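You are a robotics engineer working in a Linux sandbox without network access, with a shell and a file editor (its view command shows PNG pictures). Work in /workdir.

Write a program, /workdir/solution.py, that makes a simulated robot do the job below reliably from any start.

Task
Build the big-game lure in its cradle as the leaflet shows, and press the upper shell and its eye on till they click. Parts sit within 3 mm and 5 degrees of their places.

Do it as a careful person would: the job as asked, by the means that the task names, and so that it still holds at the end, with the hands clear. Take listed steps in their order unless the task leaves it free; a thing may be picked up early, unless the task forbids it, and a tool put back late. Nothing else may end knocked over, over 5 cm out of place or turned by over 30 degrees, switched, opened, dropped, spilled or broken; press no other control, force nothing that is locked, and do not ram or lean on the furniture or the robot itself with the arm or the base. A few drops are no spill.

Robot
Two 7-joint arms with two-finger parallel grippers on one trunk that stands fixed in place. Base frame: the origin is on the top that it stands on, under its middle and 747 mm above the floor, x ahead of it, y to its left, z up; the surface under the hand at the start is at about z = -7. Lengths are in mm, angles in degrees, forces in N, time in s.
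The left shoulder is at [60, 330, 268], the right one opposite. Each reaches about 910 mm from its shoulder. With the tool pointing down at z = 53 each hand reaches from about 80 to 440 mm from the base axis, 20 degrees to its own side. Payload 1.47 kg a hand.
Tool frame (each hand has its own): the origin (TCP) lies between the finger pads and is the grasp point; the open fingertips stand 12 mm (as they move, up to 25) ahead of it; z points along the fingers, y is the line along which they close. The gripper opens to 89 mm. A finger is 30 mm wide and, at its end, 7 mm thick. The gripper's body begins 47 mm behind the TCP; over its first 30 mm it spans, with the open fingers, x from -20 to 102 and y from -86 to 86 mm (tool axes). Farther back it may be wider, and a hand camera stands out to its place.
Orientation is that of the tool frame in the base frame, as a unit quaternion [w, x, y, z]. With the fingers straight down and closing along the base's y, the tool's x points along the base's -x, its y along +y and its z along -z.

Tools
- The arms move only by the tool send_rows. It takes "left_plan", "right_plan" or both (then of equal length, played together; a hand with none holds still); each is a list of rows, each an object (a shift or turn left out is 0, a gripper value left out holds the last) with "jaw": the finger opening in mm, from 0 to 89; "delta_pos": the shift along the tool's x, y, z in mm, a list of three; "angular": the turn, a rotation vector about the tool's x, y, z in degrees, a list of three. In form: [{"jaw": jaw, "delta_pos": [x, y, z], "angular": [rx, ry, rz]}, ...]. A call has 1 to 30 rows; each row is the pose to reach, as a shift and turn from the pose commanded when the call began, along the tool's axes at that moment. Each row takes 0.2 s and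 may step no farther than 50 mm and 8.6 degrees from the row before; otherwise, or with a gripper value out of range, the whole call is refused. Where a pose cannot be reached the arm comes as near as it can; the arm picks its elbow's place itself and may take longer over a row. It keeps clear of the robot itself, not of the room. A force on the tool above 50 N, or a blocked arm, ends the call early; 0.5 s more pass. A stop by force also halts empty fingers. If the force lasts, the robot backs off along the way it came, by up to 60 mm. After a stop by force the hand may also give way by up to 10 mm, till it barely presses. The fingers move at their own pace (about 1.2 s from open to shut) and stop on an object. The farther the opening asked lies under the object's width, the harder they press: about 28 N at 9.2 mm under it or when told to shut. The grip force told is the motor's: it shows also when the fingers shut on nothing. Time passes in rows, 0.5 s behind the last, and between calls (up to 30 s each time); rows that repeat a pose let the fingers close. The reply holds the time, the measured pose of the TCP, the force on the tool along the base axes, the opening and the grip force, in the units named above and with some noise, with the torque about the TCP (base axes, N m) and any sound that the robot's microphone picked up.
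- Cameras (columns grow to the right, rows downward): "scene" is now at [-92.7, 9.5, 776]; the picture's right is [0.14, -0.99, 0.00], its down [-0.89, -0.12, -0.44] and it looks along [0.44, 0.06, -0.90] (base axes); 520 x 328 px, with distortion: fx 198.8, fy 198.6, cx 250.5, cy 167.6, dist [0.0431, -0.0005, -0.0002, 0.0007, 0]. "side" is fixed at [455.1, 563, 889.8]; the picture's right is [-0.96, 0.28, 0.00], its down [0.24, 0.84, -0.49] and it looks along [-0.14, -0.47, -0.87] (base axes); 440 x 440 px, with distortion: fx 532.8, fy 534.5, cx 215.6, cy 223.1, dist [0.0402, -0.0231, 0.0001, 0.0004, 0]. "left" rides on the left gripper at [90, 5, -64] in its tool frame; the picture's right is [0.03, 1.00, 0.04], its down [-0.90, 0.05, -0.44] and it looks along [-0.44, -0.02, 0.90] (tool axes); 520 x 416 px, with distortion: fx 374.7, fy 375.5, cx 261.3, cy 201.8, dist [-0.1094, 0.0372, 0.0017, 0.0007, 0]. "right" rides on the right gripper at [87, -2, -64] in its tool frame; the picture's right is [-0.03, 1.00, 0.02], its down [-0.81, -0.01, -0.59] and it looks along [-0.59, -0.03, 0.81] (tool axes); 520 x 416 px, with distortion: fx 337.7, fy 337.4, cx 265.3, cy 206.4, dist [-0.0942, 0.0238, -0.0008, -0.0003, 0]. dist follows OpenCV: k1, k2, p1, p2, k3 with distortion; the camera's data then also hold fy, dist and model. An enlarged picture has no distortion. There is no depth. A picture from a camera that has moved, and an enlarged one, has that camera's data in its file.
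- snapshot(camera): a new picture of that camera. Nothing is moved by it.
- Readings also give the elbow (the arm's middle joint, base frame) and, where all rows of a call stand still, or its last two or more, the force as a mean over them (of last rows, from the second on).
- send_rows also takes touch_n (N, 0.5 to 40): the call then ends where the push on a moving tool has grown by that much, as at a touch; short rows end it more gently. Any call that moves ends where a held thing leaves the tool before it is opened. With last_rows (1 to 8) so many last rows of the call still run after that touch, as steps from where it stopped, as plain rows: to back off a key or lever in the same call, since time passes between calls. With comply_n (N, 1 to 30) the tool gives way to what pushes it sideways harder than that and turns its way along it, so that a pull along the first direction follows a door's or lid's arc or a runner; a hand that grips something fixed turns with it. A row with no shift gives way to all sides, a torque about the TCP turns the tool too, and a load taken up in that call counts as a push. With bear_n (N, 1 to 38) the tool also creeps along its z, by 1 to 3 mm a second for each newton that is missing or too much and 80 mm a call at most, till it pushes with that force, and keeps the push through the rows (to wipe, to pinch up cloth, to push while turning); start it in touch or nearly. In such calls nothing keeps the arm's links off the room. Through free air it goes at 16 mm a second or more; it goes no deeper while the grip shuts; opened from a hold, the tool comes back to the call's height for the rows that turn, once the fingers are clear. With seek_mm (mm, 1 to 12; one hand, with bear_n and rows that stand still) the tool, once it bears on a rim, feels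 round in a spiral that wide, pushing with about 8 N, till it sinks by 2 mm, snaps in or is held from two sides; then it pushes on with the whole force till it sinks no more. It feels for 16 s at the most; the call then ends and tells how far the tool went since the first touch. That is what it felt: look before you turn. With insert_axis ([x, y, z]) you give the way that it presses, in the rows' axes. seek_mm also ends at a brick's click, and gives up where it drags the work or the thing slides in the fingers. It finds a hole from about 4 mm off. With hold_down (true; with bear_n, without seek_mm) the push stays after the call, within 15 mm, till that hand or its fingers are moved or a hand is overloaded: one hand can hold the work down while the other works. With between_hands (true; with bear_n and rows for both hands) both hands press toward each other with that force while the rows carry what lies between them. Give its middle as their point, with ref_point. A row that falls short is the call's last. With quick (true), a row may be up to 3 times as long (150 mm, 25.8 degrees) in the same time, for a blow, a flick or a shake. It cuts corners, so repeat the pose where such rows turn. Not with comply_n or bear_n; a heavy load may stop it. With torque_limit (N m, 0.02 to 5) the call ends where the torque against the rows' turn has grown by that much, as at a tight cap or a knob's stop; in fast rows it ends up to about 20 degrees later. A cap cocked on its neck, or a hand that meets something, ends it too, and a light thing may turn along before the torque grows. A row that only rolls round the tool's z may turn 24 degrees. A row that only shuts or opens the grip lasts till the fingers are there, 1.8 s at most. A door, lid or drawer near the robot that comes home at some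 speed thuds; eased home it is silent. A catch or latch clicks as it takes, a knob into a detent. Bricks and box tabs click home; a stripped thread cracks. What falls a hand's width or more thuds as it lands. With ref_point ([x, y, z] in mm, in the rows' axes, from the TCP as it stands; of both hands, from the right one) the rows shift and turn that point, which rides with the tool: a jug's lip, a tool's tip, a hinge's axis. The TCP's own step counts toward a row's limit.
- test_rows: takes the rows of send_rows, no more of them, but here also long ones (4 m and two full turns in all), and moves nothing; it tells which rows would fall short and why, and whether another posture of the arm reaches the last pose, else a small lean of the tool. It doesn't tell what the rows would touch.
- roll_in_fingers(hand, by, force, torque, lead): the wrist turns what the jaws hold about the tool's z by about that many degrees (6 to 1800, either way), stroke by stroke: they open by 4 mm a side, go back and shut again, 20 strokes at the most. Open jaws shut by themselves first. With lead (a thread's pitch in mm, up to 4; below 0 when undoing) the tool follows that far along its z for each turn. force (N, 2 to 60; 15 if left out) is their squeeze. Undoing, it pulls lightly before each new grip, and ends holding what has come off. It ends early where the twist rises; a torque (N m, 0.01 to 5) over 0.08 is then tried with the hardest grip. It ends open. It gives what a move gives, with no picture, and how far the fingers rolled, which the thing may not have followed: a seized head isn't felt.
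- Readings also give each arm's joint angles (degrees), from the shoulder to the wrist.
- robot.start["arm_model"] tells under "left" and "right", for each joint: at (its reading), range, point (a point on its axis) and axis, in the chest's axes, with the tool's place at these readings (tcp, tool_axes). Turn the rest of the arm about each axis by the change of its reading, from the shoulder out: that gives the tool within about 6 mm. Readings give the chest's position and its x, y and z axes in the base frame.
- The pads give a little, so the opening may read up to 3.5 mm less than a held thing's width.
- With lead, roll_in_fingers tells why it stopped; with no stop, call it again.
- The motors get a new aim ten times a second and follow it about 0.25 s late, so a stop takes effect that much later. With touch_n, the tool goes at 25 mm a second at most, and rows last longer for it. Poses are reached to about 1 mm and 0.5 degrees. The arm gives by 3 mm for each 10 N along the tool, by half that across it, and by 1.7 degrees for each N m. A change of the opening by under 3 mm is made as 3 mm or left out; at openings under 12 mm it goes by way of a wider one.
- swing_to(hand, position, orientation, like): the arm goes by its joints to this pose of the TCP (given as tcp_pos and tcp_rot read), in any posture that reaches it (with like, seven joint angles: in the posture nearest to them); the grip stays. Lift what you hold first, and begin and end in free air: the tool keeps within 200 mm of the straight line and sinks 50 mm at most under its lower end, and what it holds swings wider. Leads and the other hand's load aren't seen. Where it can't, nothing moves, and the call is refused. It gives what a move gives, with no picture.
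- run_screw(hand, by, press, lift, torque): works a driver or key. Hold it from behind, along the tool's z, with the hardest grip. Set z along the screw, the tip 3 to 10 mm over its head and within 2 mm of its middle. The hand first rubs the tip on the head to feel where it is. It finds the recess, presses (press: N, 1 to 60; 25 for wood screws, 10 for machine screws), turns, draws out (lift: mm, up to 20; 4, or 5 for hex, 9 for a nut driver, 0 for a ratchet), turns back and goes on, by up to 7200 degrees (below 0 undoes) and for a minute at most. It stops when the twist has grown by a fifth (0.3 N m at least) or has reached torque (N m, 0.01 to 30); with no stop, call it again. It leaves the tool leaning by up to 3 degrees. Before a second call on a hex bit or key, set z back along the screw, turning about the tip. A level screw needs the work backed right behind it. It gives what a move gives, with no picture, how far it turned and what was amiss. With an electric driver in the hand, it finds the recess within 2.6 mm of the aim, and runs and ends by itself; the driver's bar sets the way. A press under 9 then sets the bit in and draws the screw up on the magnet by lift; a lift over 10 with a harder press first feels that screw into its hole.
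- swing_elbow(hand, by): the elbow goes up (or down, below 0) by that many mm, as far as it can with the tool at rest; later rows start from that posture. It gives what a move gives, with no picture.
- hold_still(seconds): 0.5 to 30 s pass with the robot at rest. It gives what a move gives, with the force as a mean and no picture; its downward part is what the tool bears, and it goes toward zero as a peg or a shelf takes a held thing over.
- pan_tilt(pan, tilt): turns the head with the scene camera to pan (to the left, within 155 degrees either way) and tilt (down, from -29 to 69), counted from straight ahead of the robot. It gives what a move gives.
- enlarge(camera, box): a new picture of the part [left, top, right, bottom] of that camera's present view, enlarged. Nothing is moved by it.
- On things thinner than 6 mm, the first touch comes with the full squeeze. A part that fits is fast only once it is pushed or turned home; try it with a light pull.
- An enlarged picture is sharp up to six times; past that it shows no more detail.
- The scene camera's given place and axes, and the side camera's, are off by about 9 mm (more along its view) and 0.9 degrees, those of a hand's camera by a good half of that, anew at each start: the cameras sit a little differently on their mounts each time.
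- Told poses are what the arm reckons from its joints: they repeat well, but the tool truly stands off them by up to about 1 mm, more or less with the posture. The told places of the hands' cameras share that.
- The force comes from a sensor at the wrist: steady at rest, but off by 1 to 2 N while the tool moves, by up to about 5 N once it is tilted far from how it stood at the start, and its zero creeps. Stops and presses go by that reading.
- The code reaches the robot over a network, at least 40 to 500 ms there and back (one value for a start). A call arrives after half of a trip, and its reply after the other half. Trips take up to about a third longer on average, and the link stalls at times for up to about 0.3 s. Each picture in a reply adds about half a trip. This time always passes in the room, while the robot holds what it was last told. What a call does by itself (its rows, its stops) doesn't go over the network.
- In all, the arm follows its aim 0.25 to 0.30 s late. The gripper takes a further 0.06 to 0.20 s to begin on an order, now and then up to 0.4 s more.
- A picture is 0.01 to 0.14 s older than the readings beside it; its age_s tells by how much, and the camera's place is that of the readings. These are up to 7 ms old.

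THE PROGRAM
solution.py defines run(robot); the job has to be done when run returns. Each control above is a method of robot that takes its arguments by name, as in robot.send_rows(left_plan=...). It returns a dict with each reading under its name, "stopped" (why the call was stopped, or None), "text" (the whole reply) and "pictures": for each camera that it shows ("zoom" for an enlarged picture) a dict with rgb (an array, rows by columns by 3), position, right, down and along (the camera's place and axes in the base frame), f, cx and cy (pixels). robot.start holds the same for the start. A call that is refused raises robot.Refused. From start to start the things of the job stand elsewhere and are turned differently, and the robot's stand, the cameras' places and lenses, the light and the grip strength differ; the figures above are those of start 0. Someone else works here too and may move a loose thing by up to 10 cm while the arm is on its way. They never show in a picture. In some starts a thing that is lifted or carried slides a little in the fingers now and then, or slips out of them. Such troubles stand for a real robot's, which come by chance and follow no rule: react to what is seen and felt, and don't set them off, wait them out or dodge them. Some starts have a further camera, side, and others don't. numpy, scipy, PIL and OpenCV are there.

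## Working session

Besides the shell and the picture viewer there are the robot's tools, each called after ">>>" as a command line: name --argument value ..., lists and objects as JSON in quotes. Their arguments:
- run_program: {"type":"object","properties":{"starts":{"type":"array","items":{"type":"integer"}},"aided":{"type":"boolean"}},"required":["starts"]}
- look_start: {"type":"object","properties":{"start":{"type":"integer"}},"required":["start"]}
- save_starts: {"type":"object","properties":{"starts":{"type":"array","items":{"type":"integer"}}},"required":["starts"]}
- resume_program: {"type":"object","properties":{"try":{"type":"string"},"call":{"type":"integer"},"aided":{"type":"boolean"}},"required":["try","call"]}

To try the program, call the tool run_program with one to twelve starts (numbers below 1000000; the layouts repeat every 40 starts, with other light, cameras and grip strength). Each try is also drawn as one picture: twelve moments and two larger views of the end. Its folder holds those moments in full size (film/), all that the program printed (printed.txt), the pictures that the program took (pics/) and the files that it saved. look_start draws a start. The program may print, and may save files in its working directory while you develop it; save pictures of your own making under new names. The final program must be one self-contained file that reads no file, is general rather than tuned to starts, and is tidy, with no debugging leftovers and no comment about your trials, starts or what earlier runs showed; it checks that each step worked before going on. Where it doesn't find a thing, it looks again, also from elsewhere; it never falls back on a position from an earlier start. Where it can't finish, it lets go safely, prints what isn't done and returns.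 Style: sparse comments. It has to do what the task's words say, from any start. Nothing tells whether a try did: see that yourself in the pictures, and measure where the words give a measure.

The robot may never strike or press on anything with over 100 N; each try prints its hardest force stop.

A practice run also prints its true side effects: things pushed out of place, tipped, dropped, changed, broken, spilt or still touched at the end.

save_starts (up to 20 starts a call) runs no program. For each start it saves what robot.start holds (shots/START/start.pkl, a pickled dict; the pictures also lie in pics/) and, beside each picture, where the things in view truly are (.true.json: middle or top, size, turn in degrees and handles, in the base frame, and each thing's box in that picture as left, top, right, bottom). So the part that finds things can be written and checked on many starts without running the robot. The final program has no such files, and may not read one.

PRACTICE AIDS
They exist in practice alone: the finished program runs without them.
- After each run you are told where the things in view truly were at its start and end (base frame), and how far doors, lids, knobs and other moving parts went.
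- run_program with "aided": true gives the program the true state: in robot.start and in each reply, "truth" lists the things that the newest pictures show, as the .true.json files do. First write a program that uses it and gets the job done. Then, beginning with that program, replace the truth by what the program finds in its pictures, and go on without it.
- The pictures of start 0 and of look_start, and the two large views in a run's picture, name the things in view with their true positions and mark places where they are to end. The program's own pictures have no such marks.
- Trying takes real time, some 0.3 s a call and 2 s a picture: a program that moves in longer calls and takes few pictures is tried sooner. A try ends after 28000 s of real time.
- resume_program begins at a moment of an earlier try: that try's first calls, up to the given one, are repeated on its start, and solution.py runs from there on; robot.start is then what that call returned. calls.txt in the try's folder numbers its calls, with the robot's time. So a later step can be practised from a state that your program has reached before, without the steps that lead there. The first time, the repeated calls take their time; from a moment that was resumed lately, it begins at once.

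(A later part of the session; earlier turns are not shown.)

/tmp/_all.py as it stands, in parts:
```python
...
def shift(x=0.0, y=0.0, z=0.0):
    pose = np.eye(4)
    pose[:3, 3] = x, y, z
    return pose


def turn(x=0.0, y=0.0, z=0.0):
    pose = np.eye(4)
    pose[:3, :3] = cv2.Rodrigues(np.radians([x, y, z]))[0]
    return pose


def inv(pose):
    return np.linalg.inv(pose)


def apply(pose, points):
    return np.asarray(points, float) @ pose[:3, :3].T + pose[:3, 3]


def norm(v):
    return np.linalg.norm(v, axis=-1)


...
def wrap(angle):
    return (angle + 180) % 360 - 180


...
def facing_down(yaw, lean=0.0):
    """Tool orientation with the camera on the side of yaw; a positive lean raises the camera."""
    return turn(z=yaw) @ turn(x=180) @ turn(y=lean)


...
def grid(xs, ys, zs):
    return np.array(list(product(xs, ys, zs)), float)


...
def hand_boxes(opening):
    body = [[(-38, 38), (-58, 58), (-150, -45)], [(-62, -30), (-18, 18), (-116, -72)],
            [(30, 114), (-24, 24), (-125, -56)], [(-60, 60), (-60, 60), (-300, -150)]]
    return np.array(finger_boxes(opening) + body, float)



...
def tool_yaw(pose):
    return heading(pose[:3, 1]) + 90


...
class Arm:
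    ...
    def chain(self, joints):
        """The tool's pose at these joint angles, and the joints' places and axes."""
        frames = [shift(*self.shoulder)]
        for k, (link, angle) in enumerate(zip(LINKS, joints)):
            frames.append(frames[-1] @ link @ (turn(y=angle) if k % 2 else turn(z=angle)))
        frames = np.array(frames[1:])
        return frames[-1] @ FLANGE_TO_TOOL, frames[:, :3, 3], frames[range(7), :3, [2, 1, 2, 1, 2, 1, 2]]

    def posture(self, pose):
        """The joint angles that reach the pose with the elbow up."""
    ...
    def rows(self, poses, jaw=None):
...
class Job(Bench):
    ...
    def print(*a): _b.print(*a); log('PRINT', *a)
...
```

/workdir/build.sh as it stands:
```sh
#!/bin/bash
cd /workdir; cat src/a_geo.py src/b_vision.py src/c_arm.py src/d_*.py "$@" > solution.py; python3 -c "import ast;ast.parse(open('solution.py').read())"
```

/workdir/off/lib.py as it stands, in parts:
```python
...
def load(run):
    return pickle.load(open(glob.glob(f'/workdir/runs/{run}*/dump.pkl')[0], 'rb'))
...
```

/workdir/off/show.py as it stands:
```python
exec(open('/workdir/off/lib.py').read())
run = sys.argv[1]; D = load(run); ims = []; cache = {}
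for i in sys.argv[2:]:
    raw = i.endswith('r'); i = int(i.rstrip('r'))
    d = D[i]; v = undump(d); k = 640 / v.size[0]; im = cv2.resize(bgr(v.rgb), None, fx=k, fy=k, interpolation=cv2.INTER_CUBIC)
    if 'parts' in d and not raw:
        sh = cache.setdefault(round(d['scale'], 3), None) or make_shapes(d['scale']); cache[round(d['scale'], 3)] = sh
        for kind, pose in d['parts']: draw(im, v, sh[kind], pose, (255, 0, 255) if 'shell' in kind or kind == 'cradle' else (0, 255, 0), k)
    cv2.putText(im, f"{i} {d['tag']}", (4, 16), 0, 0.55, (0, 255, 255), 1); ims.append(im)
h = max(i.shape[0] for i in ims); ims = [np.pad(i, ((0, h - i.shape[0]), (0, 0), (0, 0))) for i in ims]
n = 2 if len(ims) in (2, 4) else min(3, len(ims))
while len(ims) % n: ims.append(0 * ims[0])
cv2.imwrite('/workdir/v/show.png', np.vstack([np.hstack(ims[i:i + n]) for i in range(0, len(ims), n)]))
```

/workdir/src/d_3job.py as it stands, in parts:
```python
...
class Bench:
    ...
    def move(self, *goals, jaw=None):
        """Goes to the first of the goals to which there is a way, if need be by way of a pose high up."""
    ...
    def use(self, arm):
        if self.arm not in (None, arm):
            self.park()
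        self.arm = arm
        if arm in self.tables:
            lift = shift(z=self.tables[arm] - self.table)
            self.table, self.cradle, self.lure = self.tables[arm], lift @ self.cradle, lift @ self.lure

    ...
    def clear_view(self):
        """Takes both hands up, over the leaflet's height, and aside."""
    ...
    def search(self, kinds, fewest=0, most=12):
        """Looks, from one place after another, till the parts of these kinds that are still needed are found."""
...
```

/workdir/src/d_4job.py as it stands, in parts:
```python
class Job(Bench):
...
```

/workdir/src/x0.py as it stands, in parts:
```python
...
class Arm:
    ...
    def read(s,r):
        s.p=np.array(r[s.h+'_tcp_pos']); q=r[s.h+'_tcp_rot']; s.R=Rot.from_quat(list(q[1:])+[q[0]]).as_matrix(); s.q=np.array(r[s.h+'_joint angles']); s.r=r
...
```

```bash
cd /workdir && grep -v "TEST" runs/017_start28/log.txt | cut -c1-330 | head -20; grep TEST runs/017_start28/log.txt | head -8 | cut -c1-250; echo; grep -v "feel" runs/017_start31/log.txt | grep -B3 -A12 -m1 "PRINT" | cut -c1-260
```

```text
0 room [497.11 69.97 -5.00|0.0 0.0 4.0] [   0.99    0.13    0.   -721.71   -0.13    0.99    0.   -717.83] [-619.53 -398.36]
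16 room [497.11 69.97 -5.00|0.0 0.0 4.0] [   0.99    0.13    0.   -720.67   -0.13    0.99    0.   -717.35] [-617.73 -398.12]
21   view 0 scene 0.98
65 calibrated [-4.31 0.77 6.66|-0.3 -0.0 -0.1] [284.34 -20.25 13.82|0.0 0.0 -152.6] 1.05 0.26
70   view 1 survey [ 294.34 -295.25] 0
70 loose [('eye', 272, -324, 8), ('wei', 333, -180, 12), ('han', 346, -294, 12), ('rat', 300, -136, 8), ('wei', 334, -228, 12), ('rat', 372, -166, 13), ('han', 367, -129, 5), ('wei', 264, -141, 7), ('lip', 377, -285, 16), ('han', 343, -343, 7)]
103   view 2 survey [ 294.34 -295.25] 75
103 loose [('rat', 299, -135, 8), ('wei', 335, -182, 14), ('wei', 336, -229, 15), ('eye', 274, -327, 10), ('rat', 373, -168, 14), ('han', 347, -295, 12), ('wei', 263, -141, 6), ('lip', 378, -288, 15), ('han', 342, -345, 4), ('han', 367, -129, 5)]
166 calibrated [-6.65 -4.49 -13.34|-0.6 0.7 0.1] [284.46 -20.53 13.54|0.0 0.0 -152.6] 1.05 0.23
175   view 3 survey [294.46 254.47] 20
175 loose [('upp', 330, 322, 11), ('low', 207, 325, 11), ('rat', 299, -135, 8), ('wei', 335, -182, 14), ('wei', 336, -229, 15), ('eye', 274, -327, 10), ('rat', 373, -168, 14), ('han', 347, -295, 12), ('wei', 263, -141, 6), ('lip', 378, -288, 15), ('han', 342, -345, 4), ('han', 367, -129, 5)]
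175 PRINT Trying again: there is no way to take the lower shell.
192 PRINT Trying again: there is no way to take the lower shell.
197 PRINT Trying again: there is no way to take the lower shell.
202 PRINT Trying again: there is no way to take the lower shell.
207 PRINT Trying again: there is no way to take the lower shell.
212 PRINT Trying again: there is no way to take the lower shell.
218 PRINT Giving up: there is no way to take the lower shell.
224 PRINT Not done: lower shell, weight at -50 mm, weight at -26 mm, weight at -2 mm, rattle at 14 mm, rattle at 44 mm, hanger at 91 mm, hanger at 28 mm, hanger at -91 mm, lip, upper shell, eye.
175 TEST 13 left hand would fall short: row 8, 9, 10, 11, 12, 13 (row 8: the arm would meet the robot's body; short by 48.0 mm and 11.0 degrees; another posture of the arm 
175 TEST 13 left hand would fall short: row 8, 9, 10, 11, 12, 13 (row 8: the arm would meet the robot's body; short by 58.0 mm and 14.0 degrees; another posture of the arm 
175 TEST 13 left hand would fall short: row 8, 9, 10, 11, 12, 13 (row 8: joint 4 at its end (1 is at the shoulder); short by 42.0 mm and 11.0 degrees; another posture of th
175 TEST 13 left hand would fall short: row 8, 9, 10, 11, 12, 13 (row 8: the arm would meet the robot's body; short by 58.0 mm and 14.0 degrees; another posture of the arm 
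175 TEST 13 left hand would fall short: row 8, 9, 10, 11, 12, 13 (row 8: joint 4 at its end (1 is at the shoulder); short by 42.0 mm and 11.0 degrees; another posture of th
175 TEST 13 left hand would fall short: row 8, 9, 10, 11, 12, 13 (row 8: joint 4 at its end (1 is at the shoulder); short by 42.0 mm and 11.0 degrees; another posture of th
175 TEST 14 left hand would fall short: row 9, 10, 11, 12, 13, 14 (row 9: the arm would meet the robot's body; short by 17.0 mm and 21.0 degrees; another posture of the arm
175 TEST 14 left hand would fall short: row 5, 9, 10, 11, 12, 13, 14 (row 5: the arm would meet the robot's body; short by 37.0 mm and 0.0 degrees; another posture of the a

494 TEST 7 right hand would fall short: row 1, 2, 3 (row 1: the arm would meet the robot's body; short by 1.0 mm and 3.0 degrees; another posture of the arm reaches the la
494 TEST 13 right hand would fall short: row 4, 5, 6 (row 4: the arm would meet the robot's body; short by 19.0 mm and 5.0 degrees; another posture of the arm reaches the l
494 plan cost 70.95
494 PRINT Trying again: there is no way to take the rattle.
503 TEST 7 right hand would fall short: row 2, 3 (row 2: the arm would meet the robot's body; short by 53.0 mm and 0.0 degrees; another posture of the arm reaches the last
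503 TEST 7 right hand would fall short: row 2, 3 (row 2: the arm would meet the robot's body; short by 60.0 mm and 0.0 degrees; another posture of the arm reaches the last
503 TEST 10 right hand would fall short: row 5, 6 (row 5: the arm would meet the robot's body; short by 61.0 mm and 0.0 degrees; another posture of the arm reaches the last
503 TEST 15 right hand would fall short: row 4, 5, 6, 10, 11, 12, 13, 14, 15 (row 4: the arm would meet the robot's body; short by 3.0 mm and 1.0 degrees; another posture o
509 TEST 15 left hand would fall short: row 8, 9, 10, 11, 12, 13 (row 8: the arm would meet the other arm; short by 37.0 mm and 5.0 degrees; another posture of the arm reac
509 TEST 15 left hand would fall short: row 8, 9, 10, 11, 12, 13 (row 8: the arm would meet the other arm; short by 27.0 mm and 5.0 degrees; another posture of the arm reac
509 TEST 15 left hand would fall short: row 8, 9, 10, 11, 12, 13 (row 8: the arm would meet the other arm; short by 37.0 mm and 0.0 degrees; another posture of the arm reac
509 TEST 15 left hand would fall short: row 8, 9, 10, 11, 12, 13 (row 8: the arm would meet the other arm; short by 34.0 mm and 4.0 degrees; another posture of the arm reac
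509 TEST 15 left hand would fall short: row 8, 9, 10, 11, 12, 13 (row 8: the arm would meet the other arm; short by 20.0 mm and 4.0 degrees; another posture of the arm reac
509 TEST 15 left hand would fall short: row 8, 9, 10, 11, 12, 13 (row 8: the arm would meet the other arm; short by 41.0 mm and 0.0 degrees; another posture of the arm reac
509 TEST 15 left hand would fall short: row 8, 9, 10, 11, 12, 13, 14, 15 (row 8: the arm would meet the other arm; short by 40.0 mm and 5.0 degrees; another posture of the 
509 TEST 15 left hand would fall short: row 8, 9, 10, 11, 12, 13, 14, 15 (row 8: the arm would meet the other arm; short by 46.0 mm and 9.0 degrees; another posture of the 
```

```bash
cd /workdir; cat off/t_plan.py; cat > off/t_calls.py <<'EOF'
exec(open('/workdir/off/lib.py').read())
def pose_of(r, side):
    w, x, y, z = r[side + '_tcp_rot']; p = shift(*r[side + '_tcp_pos']); p[:3, :3] = Rotation.from_quat([x, y, z, w]).as_matrix(); return p
def tests(run):
    model, chest, C = pickle.load(open(glob.glob(f'/workdir/runs/{run}/calls.pkl')[0], 'rb'))
    for c in C:
        if c['name'] == 'test_rows' and 'after' in c:
            side = 'left' if 'left_plan' in c['args'] else 'right'
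            p = pose_of(c['before'], side)
            yield c, side, p, [p @ shift(*r['delta_pos']) @ turn(*r['angular']) for r in c['args'][side + '_plan']]
def Q(p): return '[%.0f %.0f %.0f|yaw %.0f z(%.2f %.2f)]' % (*p[:3, 3], wrap(tool_yaw(p)), *p[:2, 2])
if __name__ == '__main__':
    T = [t for t in tests(sys.argv[1]) if 'fall short' in t[0]['after']['text']]
    for i in sys.argv[2:]:
        c, side, p, poses = T[int(i)]
        print(c['before']['t'], side, c['before'][side + '_joint angles'], Q(p)); print(' '.join(f'{k+1}:{Q(q)}' for k, q in enumerate(poses))); print(c['after']['text'][:420]); print()
EOF
python3 off/t_calls.py 017_start28 0 2 6 15
```

```text
exec(open('/workdir/off/lib.py').read())
NAMES = {'brass weight': 'weight', 'lure rattle': 'rattle', 'hook hanger': 'hanger', 'diving lip': 'lip', 'lure eye': 'eye', 'lower lure shell': 'lower shell', 'upper lure shell': 'upper shell'}
class R: pass
for s in map(int, sys.argv[1:]):
    r = R(); r.start = pickle.load(open(f'shots/{s}/start.pkl', 'rb')); j = Job(r); TT = truth(s)['things']
    c = [t for t in TT if 'cradle' in t['name']][0]; j.scale = c['size'][0] / 270; j.shapes = make_shapes(j.scale); j.table = c['foot_top_z'][0]
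    j.cradle = shift(*c['centre'][:2], j.table + 20 * j.scale) @ turn(z=c['yaw']) @ shift(0, 8.6 * j.scale); j.lure = j.cradle @ shift(z=17 * j.scale)
    j.room = Room(View([r.start['pictures']['scene']]), j.table)
    for t in TT:
        if 'leaflet' in t['name']: j.room.leaflet = shift(*t['centre'][:2], j.table) @ turn(z=t['yaw'] + 90) @ shift(-96)
        if 'board' in t['name']: j.ground = np.r_[j.ground, apply(shift(*t['centre'][:2], j.table + 9) @ turn(z=t['yaw']), grid(np.arange(-t['size'][0] / 2, t['size'][0] / 2, 3), np.arange(-t['size'][1] / 2, t['size'][1] / 2, 3), [0]))]
        if t['name'] in NAMES:
            k = NAMES[t['name']]; sh = j.shapes[k]; rest = turn(z=t['yaw']) @ (turn(x=90) if t['tilt'] > 60 else np.eye(4))
            p = j.part(k, shift(*t['centre']) @ rest @ shift(*-(sh.cloud.min(0) + sh.cloud.max(0)) / 2))
            p.pose[2, 3] += (j.table + 9 if 'shell' in k else t['foot_top_z'][0]) - p.cloud()[:, 2].min(); j.loose.append(p)
    o = []; t0 = time.time(); j.arm = j.left
    for step in STEPS:
        p = next(j.plans(j.arms, [p for p in j.loose if p.kind == step.kind], step), None)
        if p is None: o.append("-"); j.built.append(step); continue
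        j.arm = p.arm
        o.append(f"{step.kind[:2]}{'L' if p.part.lying else ''}{p.arm.side[0].upper()}{p.cost:.0f}" + (f"/{angle_between(p.tool[:3, 2], -UP):.0f}" if p.tool[2, 2] > -0.999 else ''))
        j.loose.remove(p.part); j.built.append(step)
    print(s, *o, '%.0fs' % (time.time() - t0), flush=True)
175.0 left [-8.9, -23.9, 10.7, 135.5, 4.8, 68.3, 19.1] [413 309 254|yaw 20 z(-0.00 -0.00)]
1:[362 323 214|yaw -8 z(0.13 -0.02)] 2:[311 338 176|yaw -37 z(0.21 -0.16)] 3:[308 358 137|yaw -65 z(0.16 -0.35)] 4:[209 367 99|yaw -93 z(-0.03 -0.50)] 5:[209 367 32|yaw -93 z(-0.03 -0.50)] 6:[209 367 99|yaw -93 z(-0.03 -0.50)] 7:[305 281 99|yaw -73 z(0.15 -0.48)] 8:[273 200 99|yaw -53 z(0.30 -0.40)] 9:[238 154 99|yaw -33 z(0.42 -0.27)] 10:[234 96 99|yaw -13 z(0.49 -0.11)] 11:[241 28 99|yaw 7 z(0.50 0.06)] 12:[247 -40 99|yaw 27 z(0.44 0.23)] 13:[247 -40 44|yaw 27 z(0.44 0.23)]
left hand would fall short: row 8, 9, 10, 11, 12, 13 (row 8: the arm would meet the robot's body; short by 48.0 mm and 11.0 degrees; another posture of the arm reaches the last pose)

175.0 left [-8.9, -23.9, 10.7, 135.5, 4.8, 68.3, 19.1] [413 309 254|yaw 20 z(-0.00 -0.00)]
1:[361 319 214|yaw -8 z(0.13 -0.02)] 2:[310 330 176|yaw -37 z(0.21 -0.16)] 3:[310 343 137|yaw -65 z(0.16 -0.35)] 4:[208 351 99|yaw -93 z(-0.03 -0.50)] 5:[208 351 32|yaw -93 z(-0.03 -0.50)] 6:[208 351 99|yaw -93 z(-0.03 -0.50)] 7:[301 264 99|yaw -73 z(0.15 -0.48)] 8:[270 195 99|yaw -53 z(0.30 -0.40)] 9:[239 155 99|yaw -33 z(0.42 -0.27)] 10:[243 95 99|yaw -13 z(0.49 -0.11)] 11:[252 31 99|yaw 7 z(0.50 0.06)] 12:[261 -33 99|yaw 27 z(0.44 0.23)] 13:[261 -33 44|yaw 27 z(0.44 0.23)]
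left hand would fall short: row 8, 9, 10, 11, 12, 13 (row 8: joint 4 at its end (1 is at the shoulder); short by 42.0 mm and 11.0 degrees; another posture of the arm reaches the last pose)

175.0 left [-8.9, -23.9, 10.7, 135.5, 4.8, 68.3, 19.1] [413 309 254|yaw 20 z(-0.00 -0.00)]
1:[361 306 214|yaw 37 z(0.10 0.08)] 2:[309 304 175|yaw 53 z(0.15 0.21)] 3:[307 294 136|yaw 70 z(0.13 0.36)] 4:[205 299 97|yaw 87 z(0.03 0.50)] 5:[205 299 29|yaw 87 z(0.03 0.50)] 6:[205 299 97|yaw 87 z(0.03 0.50)] 7:[286 224 97|yaw 53 z(0.30 0.40)] 8:[267 189 97|yaw 18 z(0.47 0.16)] 9:[249 167 97|yaw -16 z(0.48 -0.13)] 10:[264 123 97|yaw -50 z(0.32 -0.38)] 11:[279 79 97|yaw -84 z(0.05 -0.50)] 12:[293 35 97|yaw -118 z(-0.24 -0.44)] 13:[308 -8 97|yaw -153 z(-0.44 -0.23)] 14:[308 -8 41|yaw -153 z(-0.44 -0.23)]
left hand would fall short: row 9, 10, 11, 12, 13, 14 (row 9: the arm would meet the robot's body; short by 17.0 mm and 21.0 degrees; another posture of the arm reaches the last pose)

175.0 left [-8.9, -23.9, 10.7, 135.5, 4.8, 68.3, 19.1] [413 309 254|yaw 20 z(-0.00 -0.00)]
1:[361 309 214|yaw 37 z(0.15 0.11)] 2:[309 310 175|yaw 53 z(0.21 0.29)] 3:[309 305 136|yaw 70 z(0.18 0.49)] 4:[206 311 97|yaw 87 z(0.03 0.67)] 5:[206 311 29|yaw 87 z(0.03 0.67)] 6:[206 311 97|yaw 87 z(0.03 0.67)] 7:[291 235 97|yaw 53 z(0.40 0.53)] 8:[269 194 97|yaw 18 z(0.63 0.21)] 9:[250 167 97|yaw -16 z(0.64 -0.18)] 10:[258 125 97|yaw -50 z(0.43 -0.51)] 11:[271 79 97|yaw -84 z(0.07 -0.67)] 12:[284 32 97|yaw -118 z(-0.32 -0.59)] 13:[297 -14 97|yaw -153 z(-0.59 -0.31)] 14:[297 -14 41|yaw -153 z(-0.59 -0.31)]
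left hand would fall short: row 5, 9, 10, 11, 12, 13, 14 (row 5: the arm would meet the robot's body; short by 24.0 mm and 0.0 degrees; another posture of the arm reaches the last pose)
```

View /workdir/runs/017_start31/film.png

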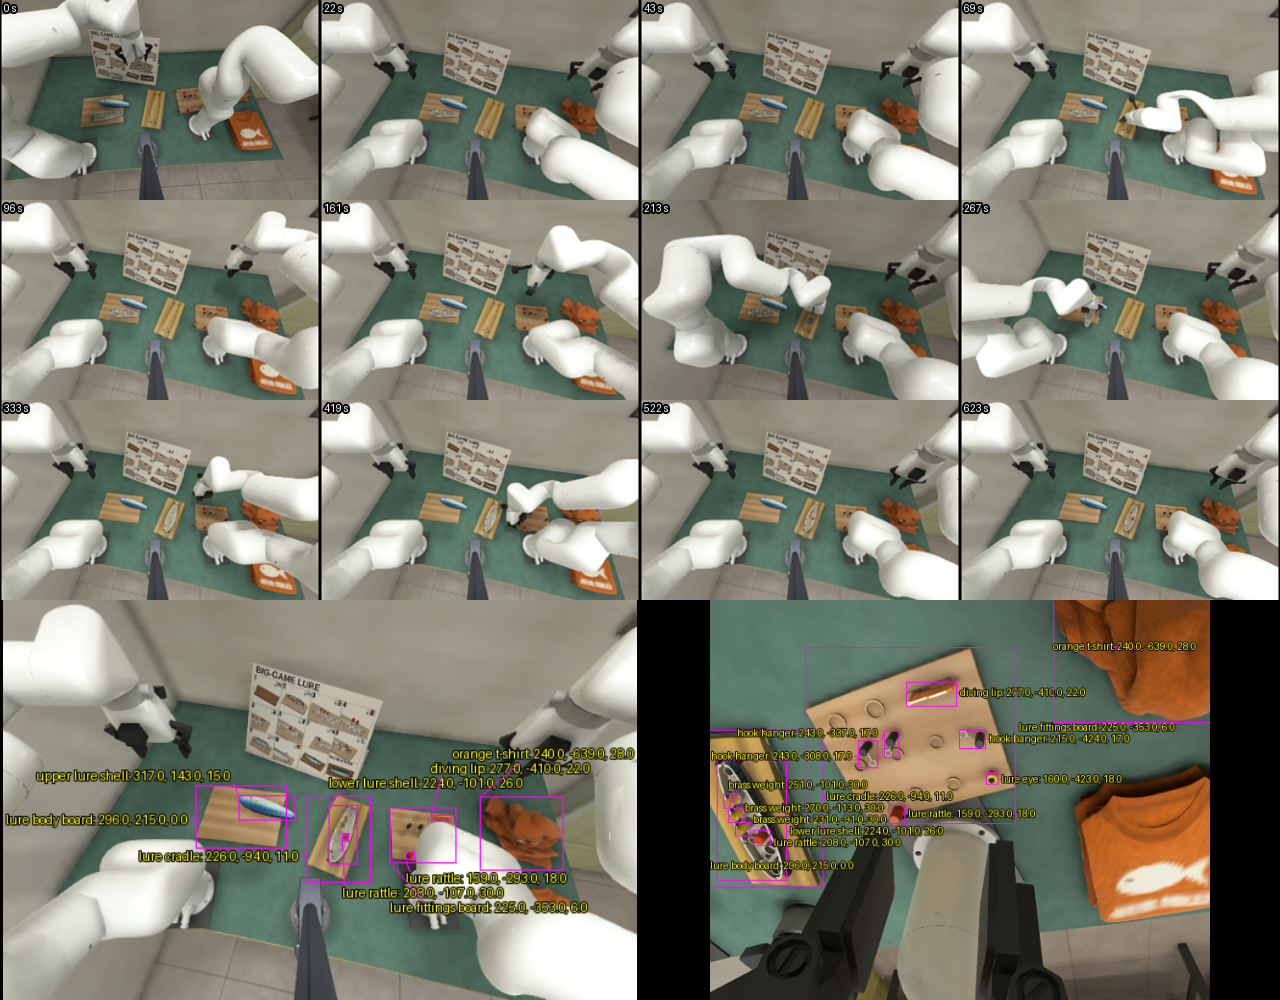

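```bash
cd /workdir && python3 - <<'EOF'
import pickle
s=pickle.load(open('shots/31/start.pkl','rb'))
print(s['arm_model']['right']['range'], s['arm_model']['left']['range'])
EOF
cat > src/x2.py <<'EOF'

def run(robot):
    import pickle
    job = Job(robot); job.clear_view(); out = []
    rng = np.random.default_rng(int(abs(robot.start['left_tcp_pos'][0]) * 10))
    for arm in job.arms:
        job.use(arm)
        bearing = -35 if arm is job.left else -10
        frame = shift(*arm.shoulder[:2]) @ turn(z=bearing)
        job.move(frame @ shift(300, 0, 200) @ facing_down(0), jaw=30)
        for k in range(260):
            yaw, lean, z = rng.uniform(-172, 172), rng.choice([-30, -20, -10, 0, 0, 10, 20, 30, 45, 45, 60, 75]), rng.choice([25, 40, 60, 100, 150, 220])
            if lean > 50 and abs(yaw) < 70: continue
            poses = [frame @ shift(330, 0, 200) @ facing_down(yaw * f, lean * f) for f in (0.33, 0.66)]
            radii = [330, 300] + list(range(280, 60, -10))
            poses += [frame @ shift(r, 0, z) @ facing_down(yaw, lean) for r in radii]
            try: text = robot.test_rows(**arm.rows(poses))['text']
            except robot.Refused as e: text = 'REFUSED ' + str(e)
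            out.append(dict(side=arm.side, yaw=yaw, lean=lean, z=z, poses=poses, text=text, joints=arm.joints, pose=arm.pose, shoulder=arm.shoulder))
    pickle.dump(out, open('probe.pkl', 'wb'))
EOF
./build.sh src/x2.py src/dev.py
```

```text
[[-175.0, 175.0], [-116.0, 118.0], [-175.0, 175.0], [-3.0, 181.0], [-175.0, 175.0], [-95.0, 178.0], [-175.0, 175.0]] [[-175.0, 175.0], [-116.0, 118.0], [-175.0, 175.0], [-3.0, 181.0], [-175.0, 175.0], [-95.0, 178.0], [-175.0, 175.0]]
```

>>> run_program --starts '[31,28,3]' --aided true

```text
start 31: the program ran to its end; ended at 246 s after 520 calls; force stops 0; side effects: none; picture: runs/018_start31/film.png
truly, at the start (base frame, mm): lure cradle middle [226.0, -94.0, 11.0], turned 157.0 degrees; lower lure shell middle [247.0, 195.0, 16.0], turned 83.0 degrees; brass weight middle [245.0, -376.0, 18.0], turned 64.0 degrees; brass weight middle [177.0, -236.0, 8.0], turned 175.0 degrees; brass weight middle [311.0, -264.0, 18.0], turned -169.0 degrees; lure rattle middle [279.0, -313.0, 18.0], turned -34.0 degrees; lure rattle middle [159.0, -293.0, 18.0], turned -125.0 degrees; hook hanger middle [243.0, -308.0, 17.0], turned 172.0 degrees; hook hanger middle [243.0, -337.0, 17.0], turned 134.0 degrees; hook hanger middle [215.0, -424.0, 17.0], turned 44.0 degrees; diving lip middle [277.0, -410.0, 22.0], turned -97.0 degrees; upper lure shell middle [317.0, 143.0, 15.0], turned 70.0 degrees; lure eye middle [160.0, -423.0, 18.0], turned -97.0 degrees; lure leaflet middle [563.0, 8.0, 129.0], turned -113.0 degrees; folded orange t-shirt middle [-28.0, -576.0, 27.0], turned -100.0 degrees; orange t-shirt middle [240.0, -639.0, 28.0], its own corners (two of the hem, then the upper outer ends) [[230.0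, -717.0, -3.0], [235.0, -645.0, -3.0], [346.0, -609.0, -3.0], [155.0, -678.0, -3.0]], the middle of its top edge [278.0, -561.0, 1.0], 21% lying open
truly, at the end (base frame, mm): lure cradle middle [226.0, -94.0, 11.0], turned 157.0 degrees; lower lure shell middle [247.0, 195.0, 16.0], turned 83.0 degrees; brass weight middle [245.0, -376.0, 18.0], turned 64.0 degrees; brass weight middle [177.0, -236.0, 8.0], turned 175.0 degrees; brass weight middle [311.0, -264.0, 18.0], turned -169.0 degrees; lure rattle middle [279.0, -313.0, 18.0], turned -34.0 degrees; lure rattle middle [159.0, -293.0, 18.0], turned -125.0 degrees; hook hanger middle [243.0, -308.0, 17.0], turned 172.0 degrees; hook hanger middle [243.0, -337.0, 17.0], turned 134.0 degrees; hook hanger middle [215.0, -424.0, 17.0], turned 44.0 degrees; diving lip middle [277.0, -410.0, 22.0], turned -97.0 degrees; upper lure shell middle [317.0, 143.0, 15.0], turned 70.0 degrees; lure eye middle [160.0, -423.0, 18.0], turned -97.0 degrees; lure fittings board middle [225.0, -353.0, 6.0], turned -97.0 degrees; lure body board middle [296.0, 215.0, 0.0], turned -97.0 degrees; orange t-shirt middle [240.0, -639.0, 28.0], its own corners (two of the hem, then the upper outer ends) [[230.0, -717.0, -3.0], [235.0, -645.0, -3.0], [346.0, -609.0, -3.0], [155.0, -678.0, -3.0]], the middle of its top edge [278.0, -561.0, 1.0], 21% lying open

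start 28: the program ran to its end; ended at 89 s after 521 calls; force stops 0; side effects: none; picture: runs/018_start28/film.png
truly, at the start (base frame, mm): lure cradle middle [281.0, -13.0, 9.0], turned -153.0 degrees; lower lure shell middle [206.0, 325.0, 15.0], turned 87.0 degrees; brass weight middle [263.0, -141.0, 6.0], turned 30.0 degrees; brass weight middle [335.0, -229.0, 14.0], turned -134.0 degrees; brass weight middle [335.0, -182.0, 14.0], turned 160.0 degrees; lure rattle middle [373.0, -167.0, 14.0], turned 79.0 degrees; lure rattle middle [299.0, -135.0, 6.0], turned -73.0 degrees; hook hanger middle [340.0, -286.0, 13.0], turned 130.0 degrees; hook hanger middle [372.0, -120.0, 5.0], turned 60.0 degrees; hook hanger middle [335.0, -352.0, 5.0], turned -127.0 degrees; diving lip middle [378.0, -286.0, 18.0], turned -83.0 degrees; upper lure shell middle [330.0, 323.0, 13.0], turned 39.0 degrees; lure eye middle [275.0, -324.0, 12.0], turned -83.0 degrees; orange t-shirt middle [430.0, -512.0, 24.0], its own corners (two of the hem, then the upper outer ends) [[445.0, -590.0, -6.0], [426.0, -520.0, -6.0], [521.0, -451.0, -7.0], [361.0, -577.0, -7.0]], the middle of its top edge [441.0, -427.0, -3.0], 21% lying open; lure leaflet middle [583.0, 67.0, 125.0], turned -86.0 degrees; folded orange t-shirt middle [155.0, -536.0, 24.0], turned -81.0 degrees
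truly, at the end (base frame, mm): lure cradle middle [281.0, -13.0, 9.0], turned -153.0 degrees; lower lure shell middle [206.0, 325.0, 15.0], turned 87.0 degrees; brass weight middle [263.0, -141.0, 6.0], turned 30.0 degrees; brass weight middle [335.0, -229.0, 14.0], turned -134.0 degrees; brass weight middle [335.0, -182.0, 14.0], turned 160.0 degrees; lure rattle middle [373.0, -167.0, 14.0], turned 79.0 degrees; lure rattle middle [299.0, -135.0, 6.0], turned -73.0 degrees; hook hanger middle [340.0, -286.0, 13.0], turned 130.0 degrees; hook hanger middle [372.0, -120.0, 5.0], turned 60.0 degrees; hook hanger middle [335.0, -352.0, 5.0], turned -127.0 degrees; diving lip middle [378.0, -286.0, 18.0], turned -83.0 degrees; upper lure shell middle [330.0, 323.0, 13.0], turned 39.0 degrees; lure eye middle [275.0, -324.0, 12.0], turned -83.0 degrees; orange t-shirt middle [430.0, -512.0, 24.0], its own corners (two of the hem, then the upper outer ends) [[445.0, -590.0, -6.0], [426.0, -520.0, -6.0], [521.0, -451.0, -7.0], [361.0, -577.0, -7.0]], the middle of its top edge [441.0, -427.0, -3.0], 21% lying open; lure fittings board middle [323.0, -242.0, 2.0], turned -83.0 degrees; folded orange t-shirt middle [155.0, -536.0, 24.0], turned -81.0 degrees

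start 3: the program ran to its end; ended at 137 s after 526 calls; force stops 0; side effects: none; picture: runs/018_start3/film.png
truly, at the start (base frame, mm): lure cradle middle [248.0, -82.0, 6.0], turned 3.0 degrees; lower lure shell middle [396.0, 213.0, 12.0], turned -113.0 degrees; brass weight middle [268.0, -445.0, 13.0], turned -30.0 degrees; brass weight middle [311.0, -418.0, 13.0], turned 40.0 degrees; brass weight middle [226.0, -302.0, 13.0], turned -94.0 degrees; lure rattle middle [262.0, -245.0, 13.0], turned -2.0 degrees; lure rattle middle [171.0, -292.0, 3.0], turned 50.0 degrees; hook hanger middle [321.0, -363.0, 12.0], turned -15.0 degrees; hook hanger middle [224.0, -423.0, 12.0], turned -111.0 degrees; hook hanger middle [316.0, -256.0, 12.0], turned 105.0 degrees; diving lip middle [294.0, -403.0, 17.0], turned -105.0 degrees; upper lure shell middle [287.0, 271.0, 10.0], turned 67.0 degrees; lure eye middle [184.0, -402.0, 13.0], turned -105.0 degrees; lure leaflet middle [554.0, -58.0, 124.0], turned -105.0 degrees; folded orange t-shirt middle [16.0, -587.0, 22.0], turned -96.0 degrees; folded orange t-shirt middle [26.0, -585.0, 1.0], turned -98.0 degrees
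truly, at the end (base frame, mm): lure cradle middle [248.0, -82.0, 6.0], turned 3.0 degrees; lower lure shell middle [396.0, 213.0, 12.0], turned -113.0 degrees; brass weight middle [268.0, -445.0, 13.0], turned -30.0 degrees; brass weight middle [311.0, -418.0, 13.0], turned 40.0 degrees; brass weight middle [226.0, -302.0, 13.0], turned -94.0 degrees; lure rattle middle [262.0, -245.0, 13.0], turned -2.0 degrees; lure rattle middle [171.0, -292.0, 3.0], turned 50.0 degrees; hook hanger middle [321.0, -363.0, 12.0], turned -15.0 degrees; hook hanger middle [224.0, -423.0, 12.0], turned -111.0 degrees; hook hanger middle [316.0, -256.0, 12.0], turned 105.0 degrees; diving lip middle [294.0, -403.0, 17.0], turned -105.0 degrees; upper lure shell middle [287.0, 271.0, 10.0], turned 67.0 degrees; lure eye middle [184.0, -402.0, 13.0], turned -105.0 degrees; lure fittings board middle [256.0, -339.0, 1.0], turned -105.0 degrees; orange t-shirt middle [288.0, -633.0, 23.0], its own corners (two of the hem, then the upper outer ends) [[283.0, -712.0, -8.0], [283.0, -640.0, -8.0], [391.0, -596.0, -8.0], [205.0, -678.0, -8.0]], the middle of its top edge [320.0, -553.0, -4.0], 21% lying open; lure body board middle [334.0, 228.0, -4.0], turned -105.0 degrees
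```

```bash
cd /workdir && ./build.sh src/dev.py && cat > off/t_probe.py <<'EOF'
exec(open('/workdir/off/lib.py').read())
import re, collections
class R: pass
r = R(); r.start = pickle.load(open('shots/31/start.pkl', 'rb')); J = Job(r); ARM = dict(left=J.left, right=J.right)
D = sum((pickle.load(open(f, 'rb')) for f in glob.glob('runs/018*/probe.pkl')), [])
radii = [330] * 2 + [330, 300] + list(range(280, 60, -10))
E = []
for d in D:
    m = re.search(r'fall short: row ([\d, ]+).*?\(row (\d+): (.*?); short by ([\d.]+) mm and ([\d.]+)', d['text'])
    if not m: d['why'] = d['text'][:30]; d['r'] = 60; d['k'] = None; continue
    d['k'] = int(m[2]) - 1; d['why'] = m[3]; d['r'] = radii[d['k']]; d['short'] = float(m[4]), float(m[5])
if __name__ == '__main__':
    print(collections.Counter(d['why'] for d in D))
    for z in ((25, 40), (100,), (220,)):
      print('z', z, ' rows: lean; cols |yaw| bins of 25')
      for lean in [-30, -20, -10, 0, 10, 20, 30, 45, 60, 75]:
        print('%4d' % lean, *['%-12s' % ','.join(sorted({'%d%s' % (d['r'] // 10, 'b' if 'body' in d['why'] else d['why'][6] .translate(str.maketrans('1234567', 'ABCDEFG')) if 'joint' in d['why'] else '?') for d in D if d['lean'] == lean and d['z'] in z and a <= abs(d['yaw']) < a + 25})[:3]) for a in range(0, 175, 25)])
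EOF
python3 off/t_probe.py
```

```text
Counter({"the arm would meet the robot's body": 1041, 'joint 4 at its end (1 is at the shoulder)': 203, 'joint 2, 4 at its end (1 is at the shoulder)': 172, 'joint 4, 7 at its end (1 is at the shoulder)': 38, 'joint 7 at its end (1 is at the shoulder)': 5, 'joint 2, 4, 7 at its end (1 is at the shoulder)': 3})
z (25, 40)  rows: lean; cols |yaw| bins of 25
 -30 10b,9b       10b,11b      10b,11b,12b  13b,14b,15b  15b,16D,18D  21D,21b,22D  20b,22b     
 -20 11D,11b,9b   10b,11b      13b          13b,14D,14b  17b,19D,20D  21D,22D,23D  21b,26b     
 -10 12D,13b,14b  13D,13b,14b  14D,15D,15b  16b,17b,18b  19b,20b      20D,21b      21D,22D,22b 
   0 16B,16D,17D  16B,16D,17D  16B,16D,17D  16B,16D,17D  16B,16D,17D  16B,17D,18b  17D,17b,19D 
  10 21D,21b,22b  20D,21b,22b  18D,19b,20b  17D,17b      14D,15D,16b  13D,15D      14b,15D,15b 
  20 19b,20b,21b  17b,20b,22D  18b,19D,19b  14D,14b,15D  12D,12b,13D  11b,12D,12b  13b,14b     
  30 21b,22b      21b,22D,23D  16b,20b,21D  13b,14D,14b  11b,12b,13b  10b,11b,12b  11b         
  45 23b,24b,25b  17b,18b,20D  14b,15b,16b  12b,13b,14b  10b,11b,12b  10b,11G,11b  10G,10b,11G 
  60                           15b          11b,12b,13b  10b,11b      11b          11b,9b      
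  75                           15b          13b,14b      10b,11b      11b          10b,11b     
z (100,)  rows: lean; cols |yaw| bins of 25
 -30 10b,11b      10b,11b      11b          10b,12b      13B,17B      25D,26b      27D,28D     
 -20 10b          10b          10b,11b,12b  12b,13B,14b               20B,21B,23D  23D,25D,25b 
 -10 10b          10b,11b      10b,11b      12b,13b      13B,14B,15B  17B          18B,20D     
   0 13B          13B          13B          13B          13B          13B,16D,17b  17b,18b     
  10 18B,19B      16B,17B,18B  14B,15B      13B,13b      11D,11b,12b  10D,11D,11b  14b,15b     
  20 23B          22B          15B,17B      13b          12b          11b          13b         
  30 27b,28D,28b  24D          20B          12b,13b      11b          11b          11b         
  45 27b,28b      21D,22b,24D  14b,21b      12b,13b      10b,11b      10b,11b      10b,11b     
  60                                        11b,12b      11b          10b                      
  75                                        10b,11b,12b  10b,11b      11b          10b,11b     
z (220,)  rows: lean; cols |yaw| bins of 25
 -30 8b,9b        9b           9b           12b          13b,14b      15b          17b,18b     
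 -20 9b           9b           10b,9b       12b          14b          13b,14b,15b  15b,16b,17b 
 -10 9b           9b           11b,12b      12b,13b      12b,13b      13b,15b      16b,17b,18b 
   0 10b,11b      10b,11b      11b,12b      12b,13b      12b,13b      12b,13b      14b,15b,16b 
  10 13b          11b,12b      12b,13b      12b          11b,13b      11b,12b      13b,14b     
  20 14b          13b          13b          12b,13b      12b          10b          10b         
  30 18B                       13b,14b      13b          10b,12b,9b   10b,9b                   
  45 22B,25B,26B  16b,17b,22b  13b,14b      12b,13b      10b,11b,9b   10b,9b       9b          
  60                           14b          11b,13b      10b,9b       9b           8b,9b       
  75                                        12b,13b      9b           9b           8b          
```

```bash
cd /workdir && cat > off/t_probe2.py <<'EOF'
__name__ = 'x'
exec(open('/workdir/off/t_probe.py').read())
rows = []
for d in D:
    if d['k'] is None or d['k'] < 4: continue
    arm = ARM[d['side']]; arm.shoulder = d['shoulder']
    a, b = d['poses'][d['k'] - 1], d['poses'][d['k']]
    pose = a.copy(); pose[:3, 3] = (a[:3, 3] + b[:3, 3]) / 2
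    with np.errstate(all='ignore'): j = arm.posture(pose)
    tool, pts, axes = arm.chain(j)
    col = grid([arm.shoulder[0]], [arm.shoulder[1]], np.arange(0, 270, 10.))
    def gap(boxes):
        local = apply(inv(pose), col)[:, None]
        return norm(np.maximum(np.maximum(boxes[..., 0] - local, local - boxes[..., 1]), 0)).min(0)
    g = gap(hand_boxes(30))
    fl = pose[:3, 3] - 247 * pose[:3, 2] - arm.shoulder
    rows.append([d['lean'], abs(d['yaw']), d['z'], d['r'], 'body' in d['why'], norm(pts[5] - arm.shoulder), norm((tool - pose)[:3, 3]), g[:6].min(), *g[6:], norm(fl), norm(fl[:2]), j[3]])
rows = np.array(rows, float); np.save('/tmp/probe.npy', rows)
names = 'lean yaw z r body span err fingers palm knob camera wrist flange flangexy j4'.split()
pc = lambda v: np.percentile(v, [1, 10, 50, 90, 99]).round()
for k in range(5, 15): print(names[k], pc(rows[:, k]))
for lo, hi in ((0, 140), (140, 160), (160, 180), (180, 200), (200, 220), (220, 250), (250, 400)):
    s = rows[(rows[:, 12] >= lo) & (rows[:, 12] < hi)]
    if len(s): print('flange', lo, hi, len(s), 'body %.2f' % s[:, 4].mean(), 'min gap', pc(s[:, 7:12].min(1)), 'argmin', np.bincount(s[:, 7:12].argmin(1), minlength=5), 'span', pc(s[:, 5]))
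s = rows[rows[:, 12] > 190]
for k in range(5):
    t = s[s[:, 7:12].argmin(1) == k]
    for z in (25, 40, 60, 100, 150, 220):
        u = t[t[:, 2] == z]
        if len(u) > 2: print(names[7 + k], z, len(u), pc(u[:, 7 + k]))
EOF
python3 off/t_probe2.py
```

```text
span [ 91.  98. 142. 243. 325.]
err [  0.   0.   0.  24. 143.]
fingers [ 52.  64.  84. 167. 231.]
palm [ 47.  60.  87. 129. 165.]
knob [ 57.  80. 139. 184. 239.]
camera [ 43.  61. 119. 181. 223.]
wrist [ 21.  63. 101. 159. 230.]
flange [114. 160. 189. 281. 369.]
flangexy [ 89. 122. 174. 269. 341.]
j4 [143. 160. 179. 188. 190.]
flange 0 140 60 body 1.00 min gap [ 4. 15. 35. 55. 64.] argmin [ 0  0  0  0 60] span [ 53.  61. 134. 175. 192.]
flange 140 160 82 body 0.24 min gap [35. 50. 63. 75. 85.] argmin [ 0  0  3  0 79] span [ 89.  95.  99. 126. 184.]
flange 160 180 467 body 0.32 min gap [ 47.  57.  86. 110. 117.] argmin [  0  46  36  25 360] span [ 91.  95. 105. 135. 182.]
flange 180 200 211 body 0.83 min gap [ 43.  52.  75. 108. 124.] argmin [ 0 86 24 46 55] span [108. 113. 131. 154. 187.]
flange 200 220 146 body 1.00 min gap [ 39.  48.  63.  89. 119.] argmin [ 5 75 12 52  2] span [130. 138. 156. 192. 202.]
flange 220 250 210 body 1.00 min gap [42. 48. 66. 80. 89.] argmin [ 54 104  10  42   0] span [153. 167. 199. 217. 229.]
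flange 250 400 285 body 0.98 min gap [46. 53. 67. 81. 89.] argmin [177  25   0  83   0] span [195. 213. 245. 311. 346.]
fingers 25 37 [56. 58. 71. 82. 83.]
fingers 40 35 [65. 67. 79. 81. 85.]
fingers 60 30 [60. 68. 79. 83. 87.]
fingers 100 30 [54. 61. 73. 83. 85.]
fingers 150 37 [49. 52. 68. 72. 75.]
fingers 220 67 [47. 55. 62. 69. 78.]
palm 25 24 [59. 64. 82. 89. 94.]
palm 40 26 [60. 65. 77. 90. 95.]
palm 60 20 [57. 61. 78. 89. 93.]
palm 100 12 [59. 63. 66. 76. 77.]
palm 150 36 [46. 50. 65. 77. 78.]
palm 220 118 [46. 51. 64. 76. 80.]
knob 40 3 [80. 80. 80. 81. 81.]
knob 60 3 [70. 70. 71. 76. 77.]
knob 100 4 [67. 67. 68. 70. 71.]
knob 150 11 [53. 53. 57. 60. 66.]
knob 220 18 [52. 57. 60. 65. 65.]
camera 25 37 [ 38.  46.  62.  97. 114.]
camera 40 29 [ 43.  49.  68. 101. 120.]
camera 60 28 [ 44.  46.  64.  74. 104.]
camera 100 37 [ 42.  47.  60.  69. 107.]
camera 150 38 [ 39.  42.  51.  62. 113.]
camera 220 31 [44. 47. 53. 59. 61.]
wrist 25 3 [ 82.  84.  93. 105. 108.]
```

```bash
cd /workdir; grep -v "feel\|TEST" runs/017_start25/log.txt | grep -B9 -A3 -m1 "PRINT" | cut -c1-300; ls runs/017_start25/pics | wc -l;  python3 - <<'EOF'
import json
for t in json.load(open('/workdir/shots/25/pics/000_scene.true.json'))['things']:
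    if 'shirt' not in t['name']: print(t['name'], t['centre'], t['yaw'], t.get('tilt'), t['foot_top_z'], t['size'] if 'board' in t['name'] else '')
EOF
```

```text
340 held weigh 0.90 [0.01 0.03 0.  ] [ 0.08  0.01 -0.06] y -0.07
340   view 17 work 0.88 [-0.02 -0.05 -0.03|-0.0 -0.0 0.1]
345 lowered True -0.50 [-0.44 -0.61 0.38|-0.2 0.1 -0.3] [0.  0.  0.3]
349   view 18 work 0.84 [0.23 0.30 -0.06|-0.0 -0.1 0.1]
349   view 19 CHECK weight at -26 mm 0.93 1.00 [0.14 0.13 0.67]
349 plan weight at -2 mm right 37.11 tool [305.02 -497.38 16.11|-180.0 -0.3 166.0] grip [-19.01 0.00 31.53|180.0 -90.0 0.0] put [313.28 -123.85 49.47|180.0 -76.0 -66.6]
356   view 20 examine weight 0.89 [309.05 -497.18 -2.84|88.3 -1.0 75.4] moved [0.43 0.95 0.57] foot -0.77
360   view 21 examine weight 0.88 [309.08 -497.45 -2.82|89.7 -1.0 76.3] moved [ 0.08 -0.06 -0.34] foot -0.83
360 plan weight at -2 mm right 36.24 tool [305.35 -496.54 16.18|-180.0 0.3 166.3] grip [-19.01 0.00 31.53|180.0 -90.0 0.0] put [313.28 -123.85 49.47|180.0 -76.0 -66.6]
368 PRINT Trying again: the fingers met something above the weight.
378   view 22 survey [ 322.57 -500.74] -20
378 loose [('rat', 222, -453, 14), ('han', 131, -548, 11), ('han', 196, -617, 10), ('eye', 138, -603, 8), ('rat', 307, -445, 12), ('han', 234, -520, 12), ('lip', 277, -582, 15), ('weiL', 322, -501, -3), ('upp', 244, 96, 9)]
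378 plan weight at -2 mm right 41.34 tool [304.56 -497.22 16.48|180.0 -0.5 166.2] grip [-19.01 0.00 31.53|180.0 -90.0 0.0] put [313.28 -123.85 49.47|180.0 -76.0 -66.6]
300
lure cradle [254.0, -244.0, 8.0] -97.0 0 [-9.0, 25.0] 
lower lure shell [336.0, 63.0, 13.0] -84.0 0 [-1.0, 26.0] 
brass weight [322.0, -500.0, -2.0] 76.0 90 [-11.0, 6.0] 
brass weight [270.0, -423.0, 5.0] -110.0 0 [-9.0, 19.0] 
brass weight [210.0, -476.0, 13.0] -82.0 0 [-1.0, 27.0] 
lure rattle [308.0, -444.0, 13.0] 71.0 0 [-1.0, 27.0] 
lure rattle [224.0, -452.0, 16.0] 108.0 0 [2.0, 30.0] 
hook hanger [207.0, -622.0, 12.0] -43.0 0 [-1.0, 25.0] 
hook hanger [229.0, -509.0, 12.0] 119.0 0 [-1.0, 25.0] 
hook hanger [133.0, -535.0, 12.0] 84.0 0 [-1.0, 25.0] 
diving lip [279.0, -581.0, 17.0] -110.0 7 [-4.0, 39.0] 
upper lure shell [243.0, 96.0, 10.0] -101.0 0 [-1.0, 22.0] 
lure eye [142.0, -601.0, 11.0] -100.0 0 [7.0, 15.0] 
```

```bash
cd /workdir && ls runs/017_start25/pics | grep png | tail -4; python3 - <<'EOF'
import cv2, glob, numpy as np
f=sorted(glob.glob('/workdir/runs/017_start25/pics/*.png'))
print(f[-1])
ims=[cv2.resize(cv2.imread(x),(520,416)) for x in (f[-2],f[-1],f[-7], f[-13], f[-12], f[-18])]
cv2.imwrite('/workdir/v/show.png', np.vstack([np.hstack(ims[:3]),np.hstack(ims[3:])])[::1])
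EOF
python3 - <<'EOF'
import pickle
D=pickle.load(open('/workdir/runs/015_start25/dump.pkl','rb')); print([(i,d['tag'],round(d['t'])) for i,d in enumerate(D)][-8:])
EOF
python3 off/show.py 015_start25 1r
```

```text
431_zoom.png
432_zoom.png
433_zoom.png
434_zoom.png
/workdir/runs/017_start25/pics/434_zoom.png
[(11, 'work', 263), (12, 'CHECK', 263), (13, 'examine', 275), (14, 'examine', 280), (15, 'work', 295), (16, 'work', 299), (17, 'work', 308), (18, 'CHECK', 308)]
```

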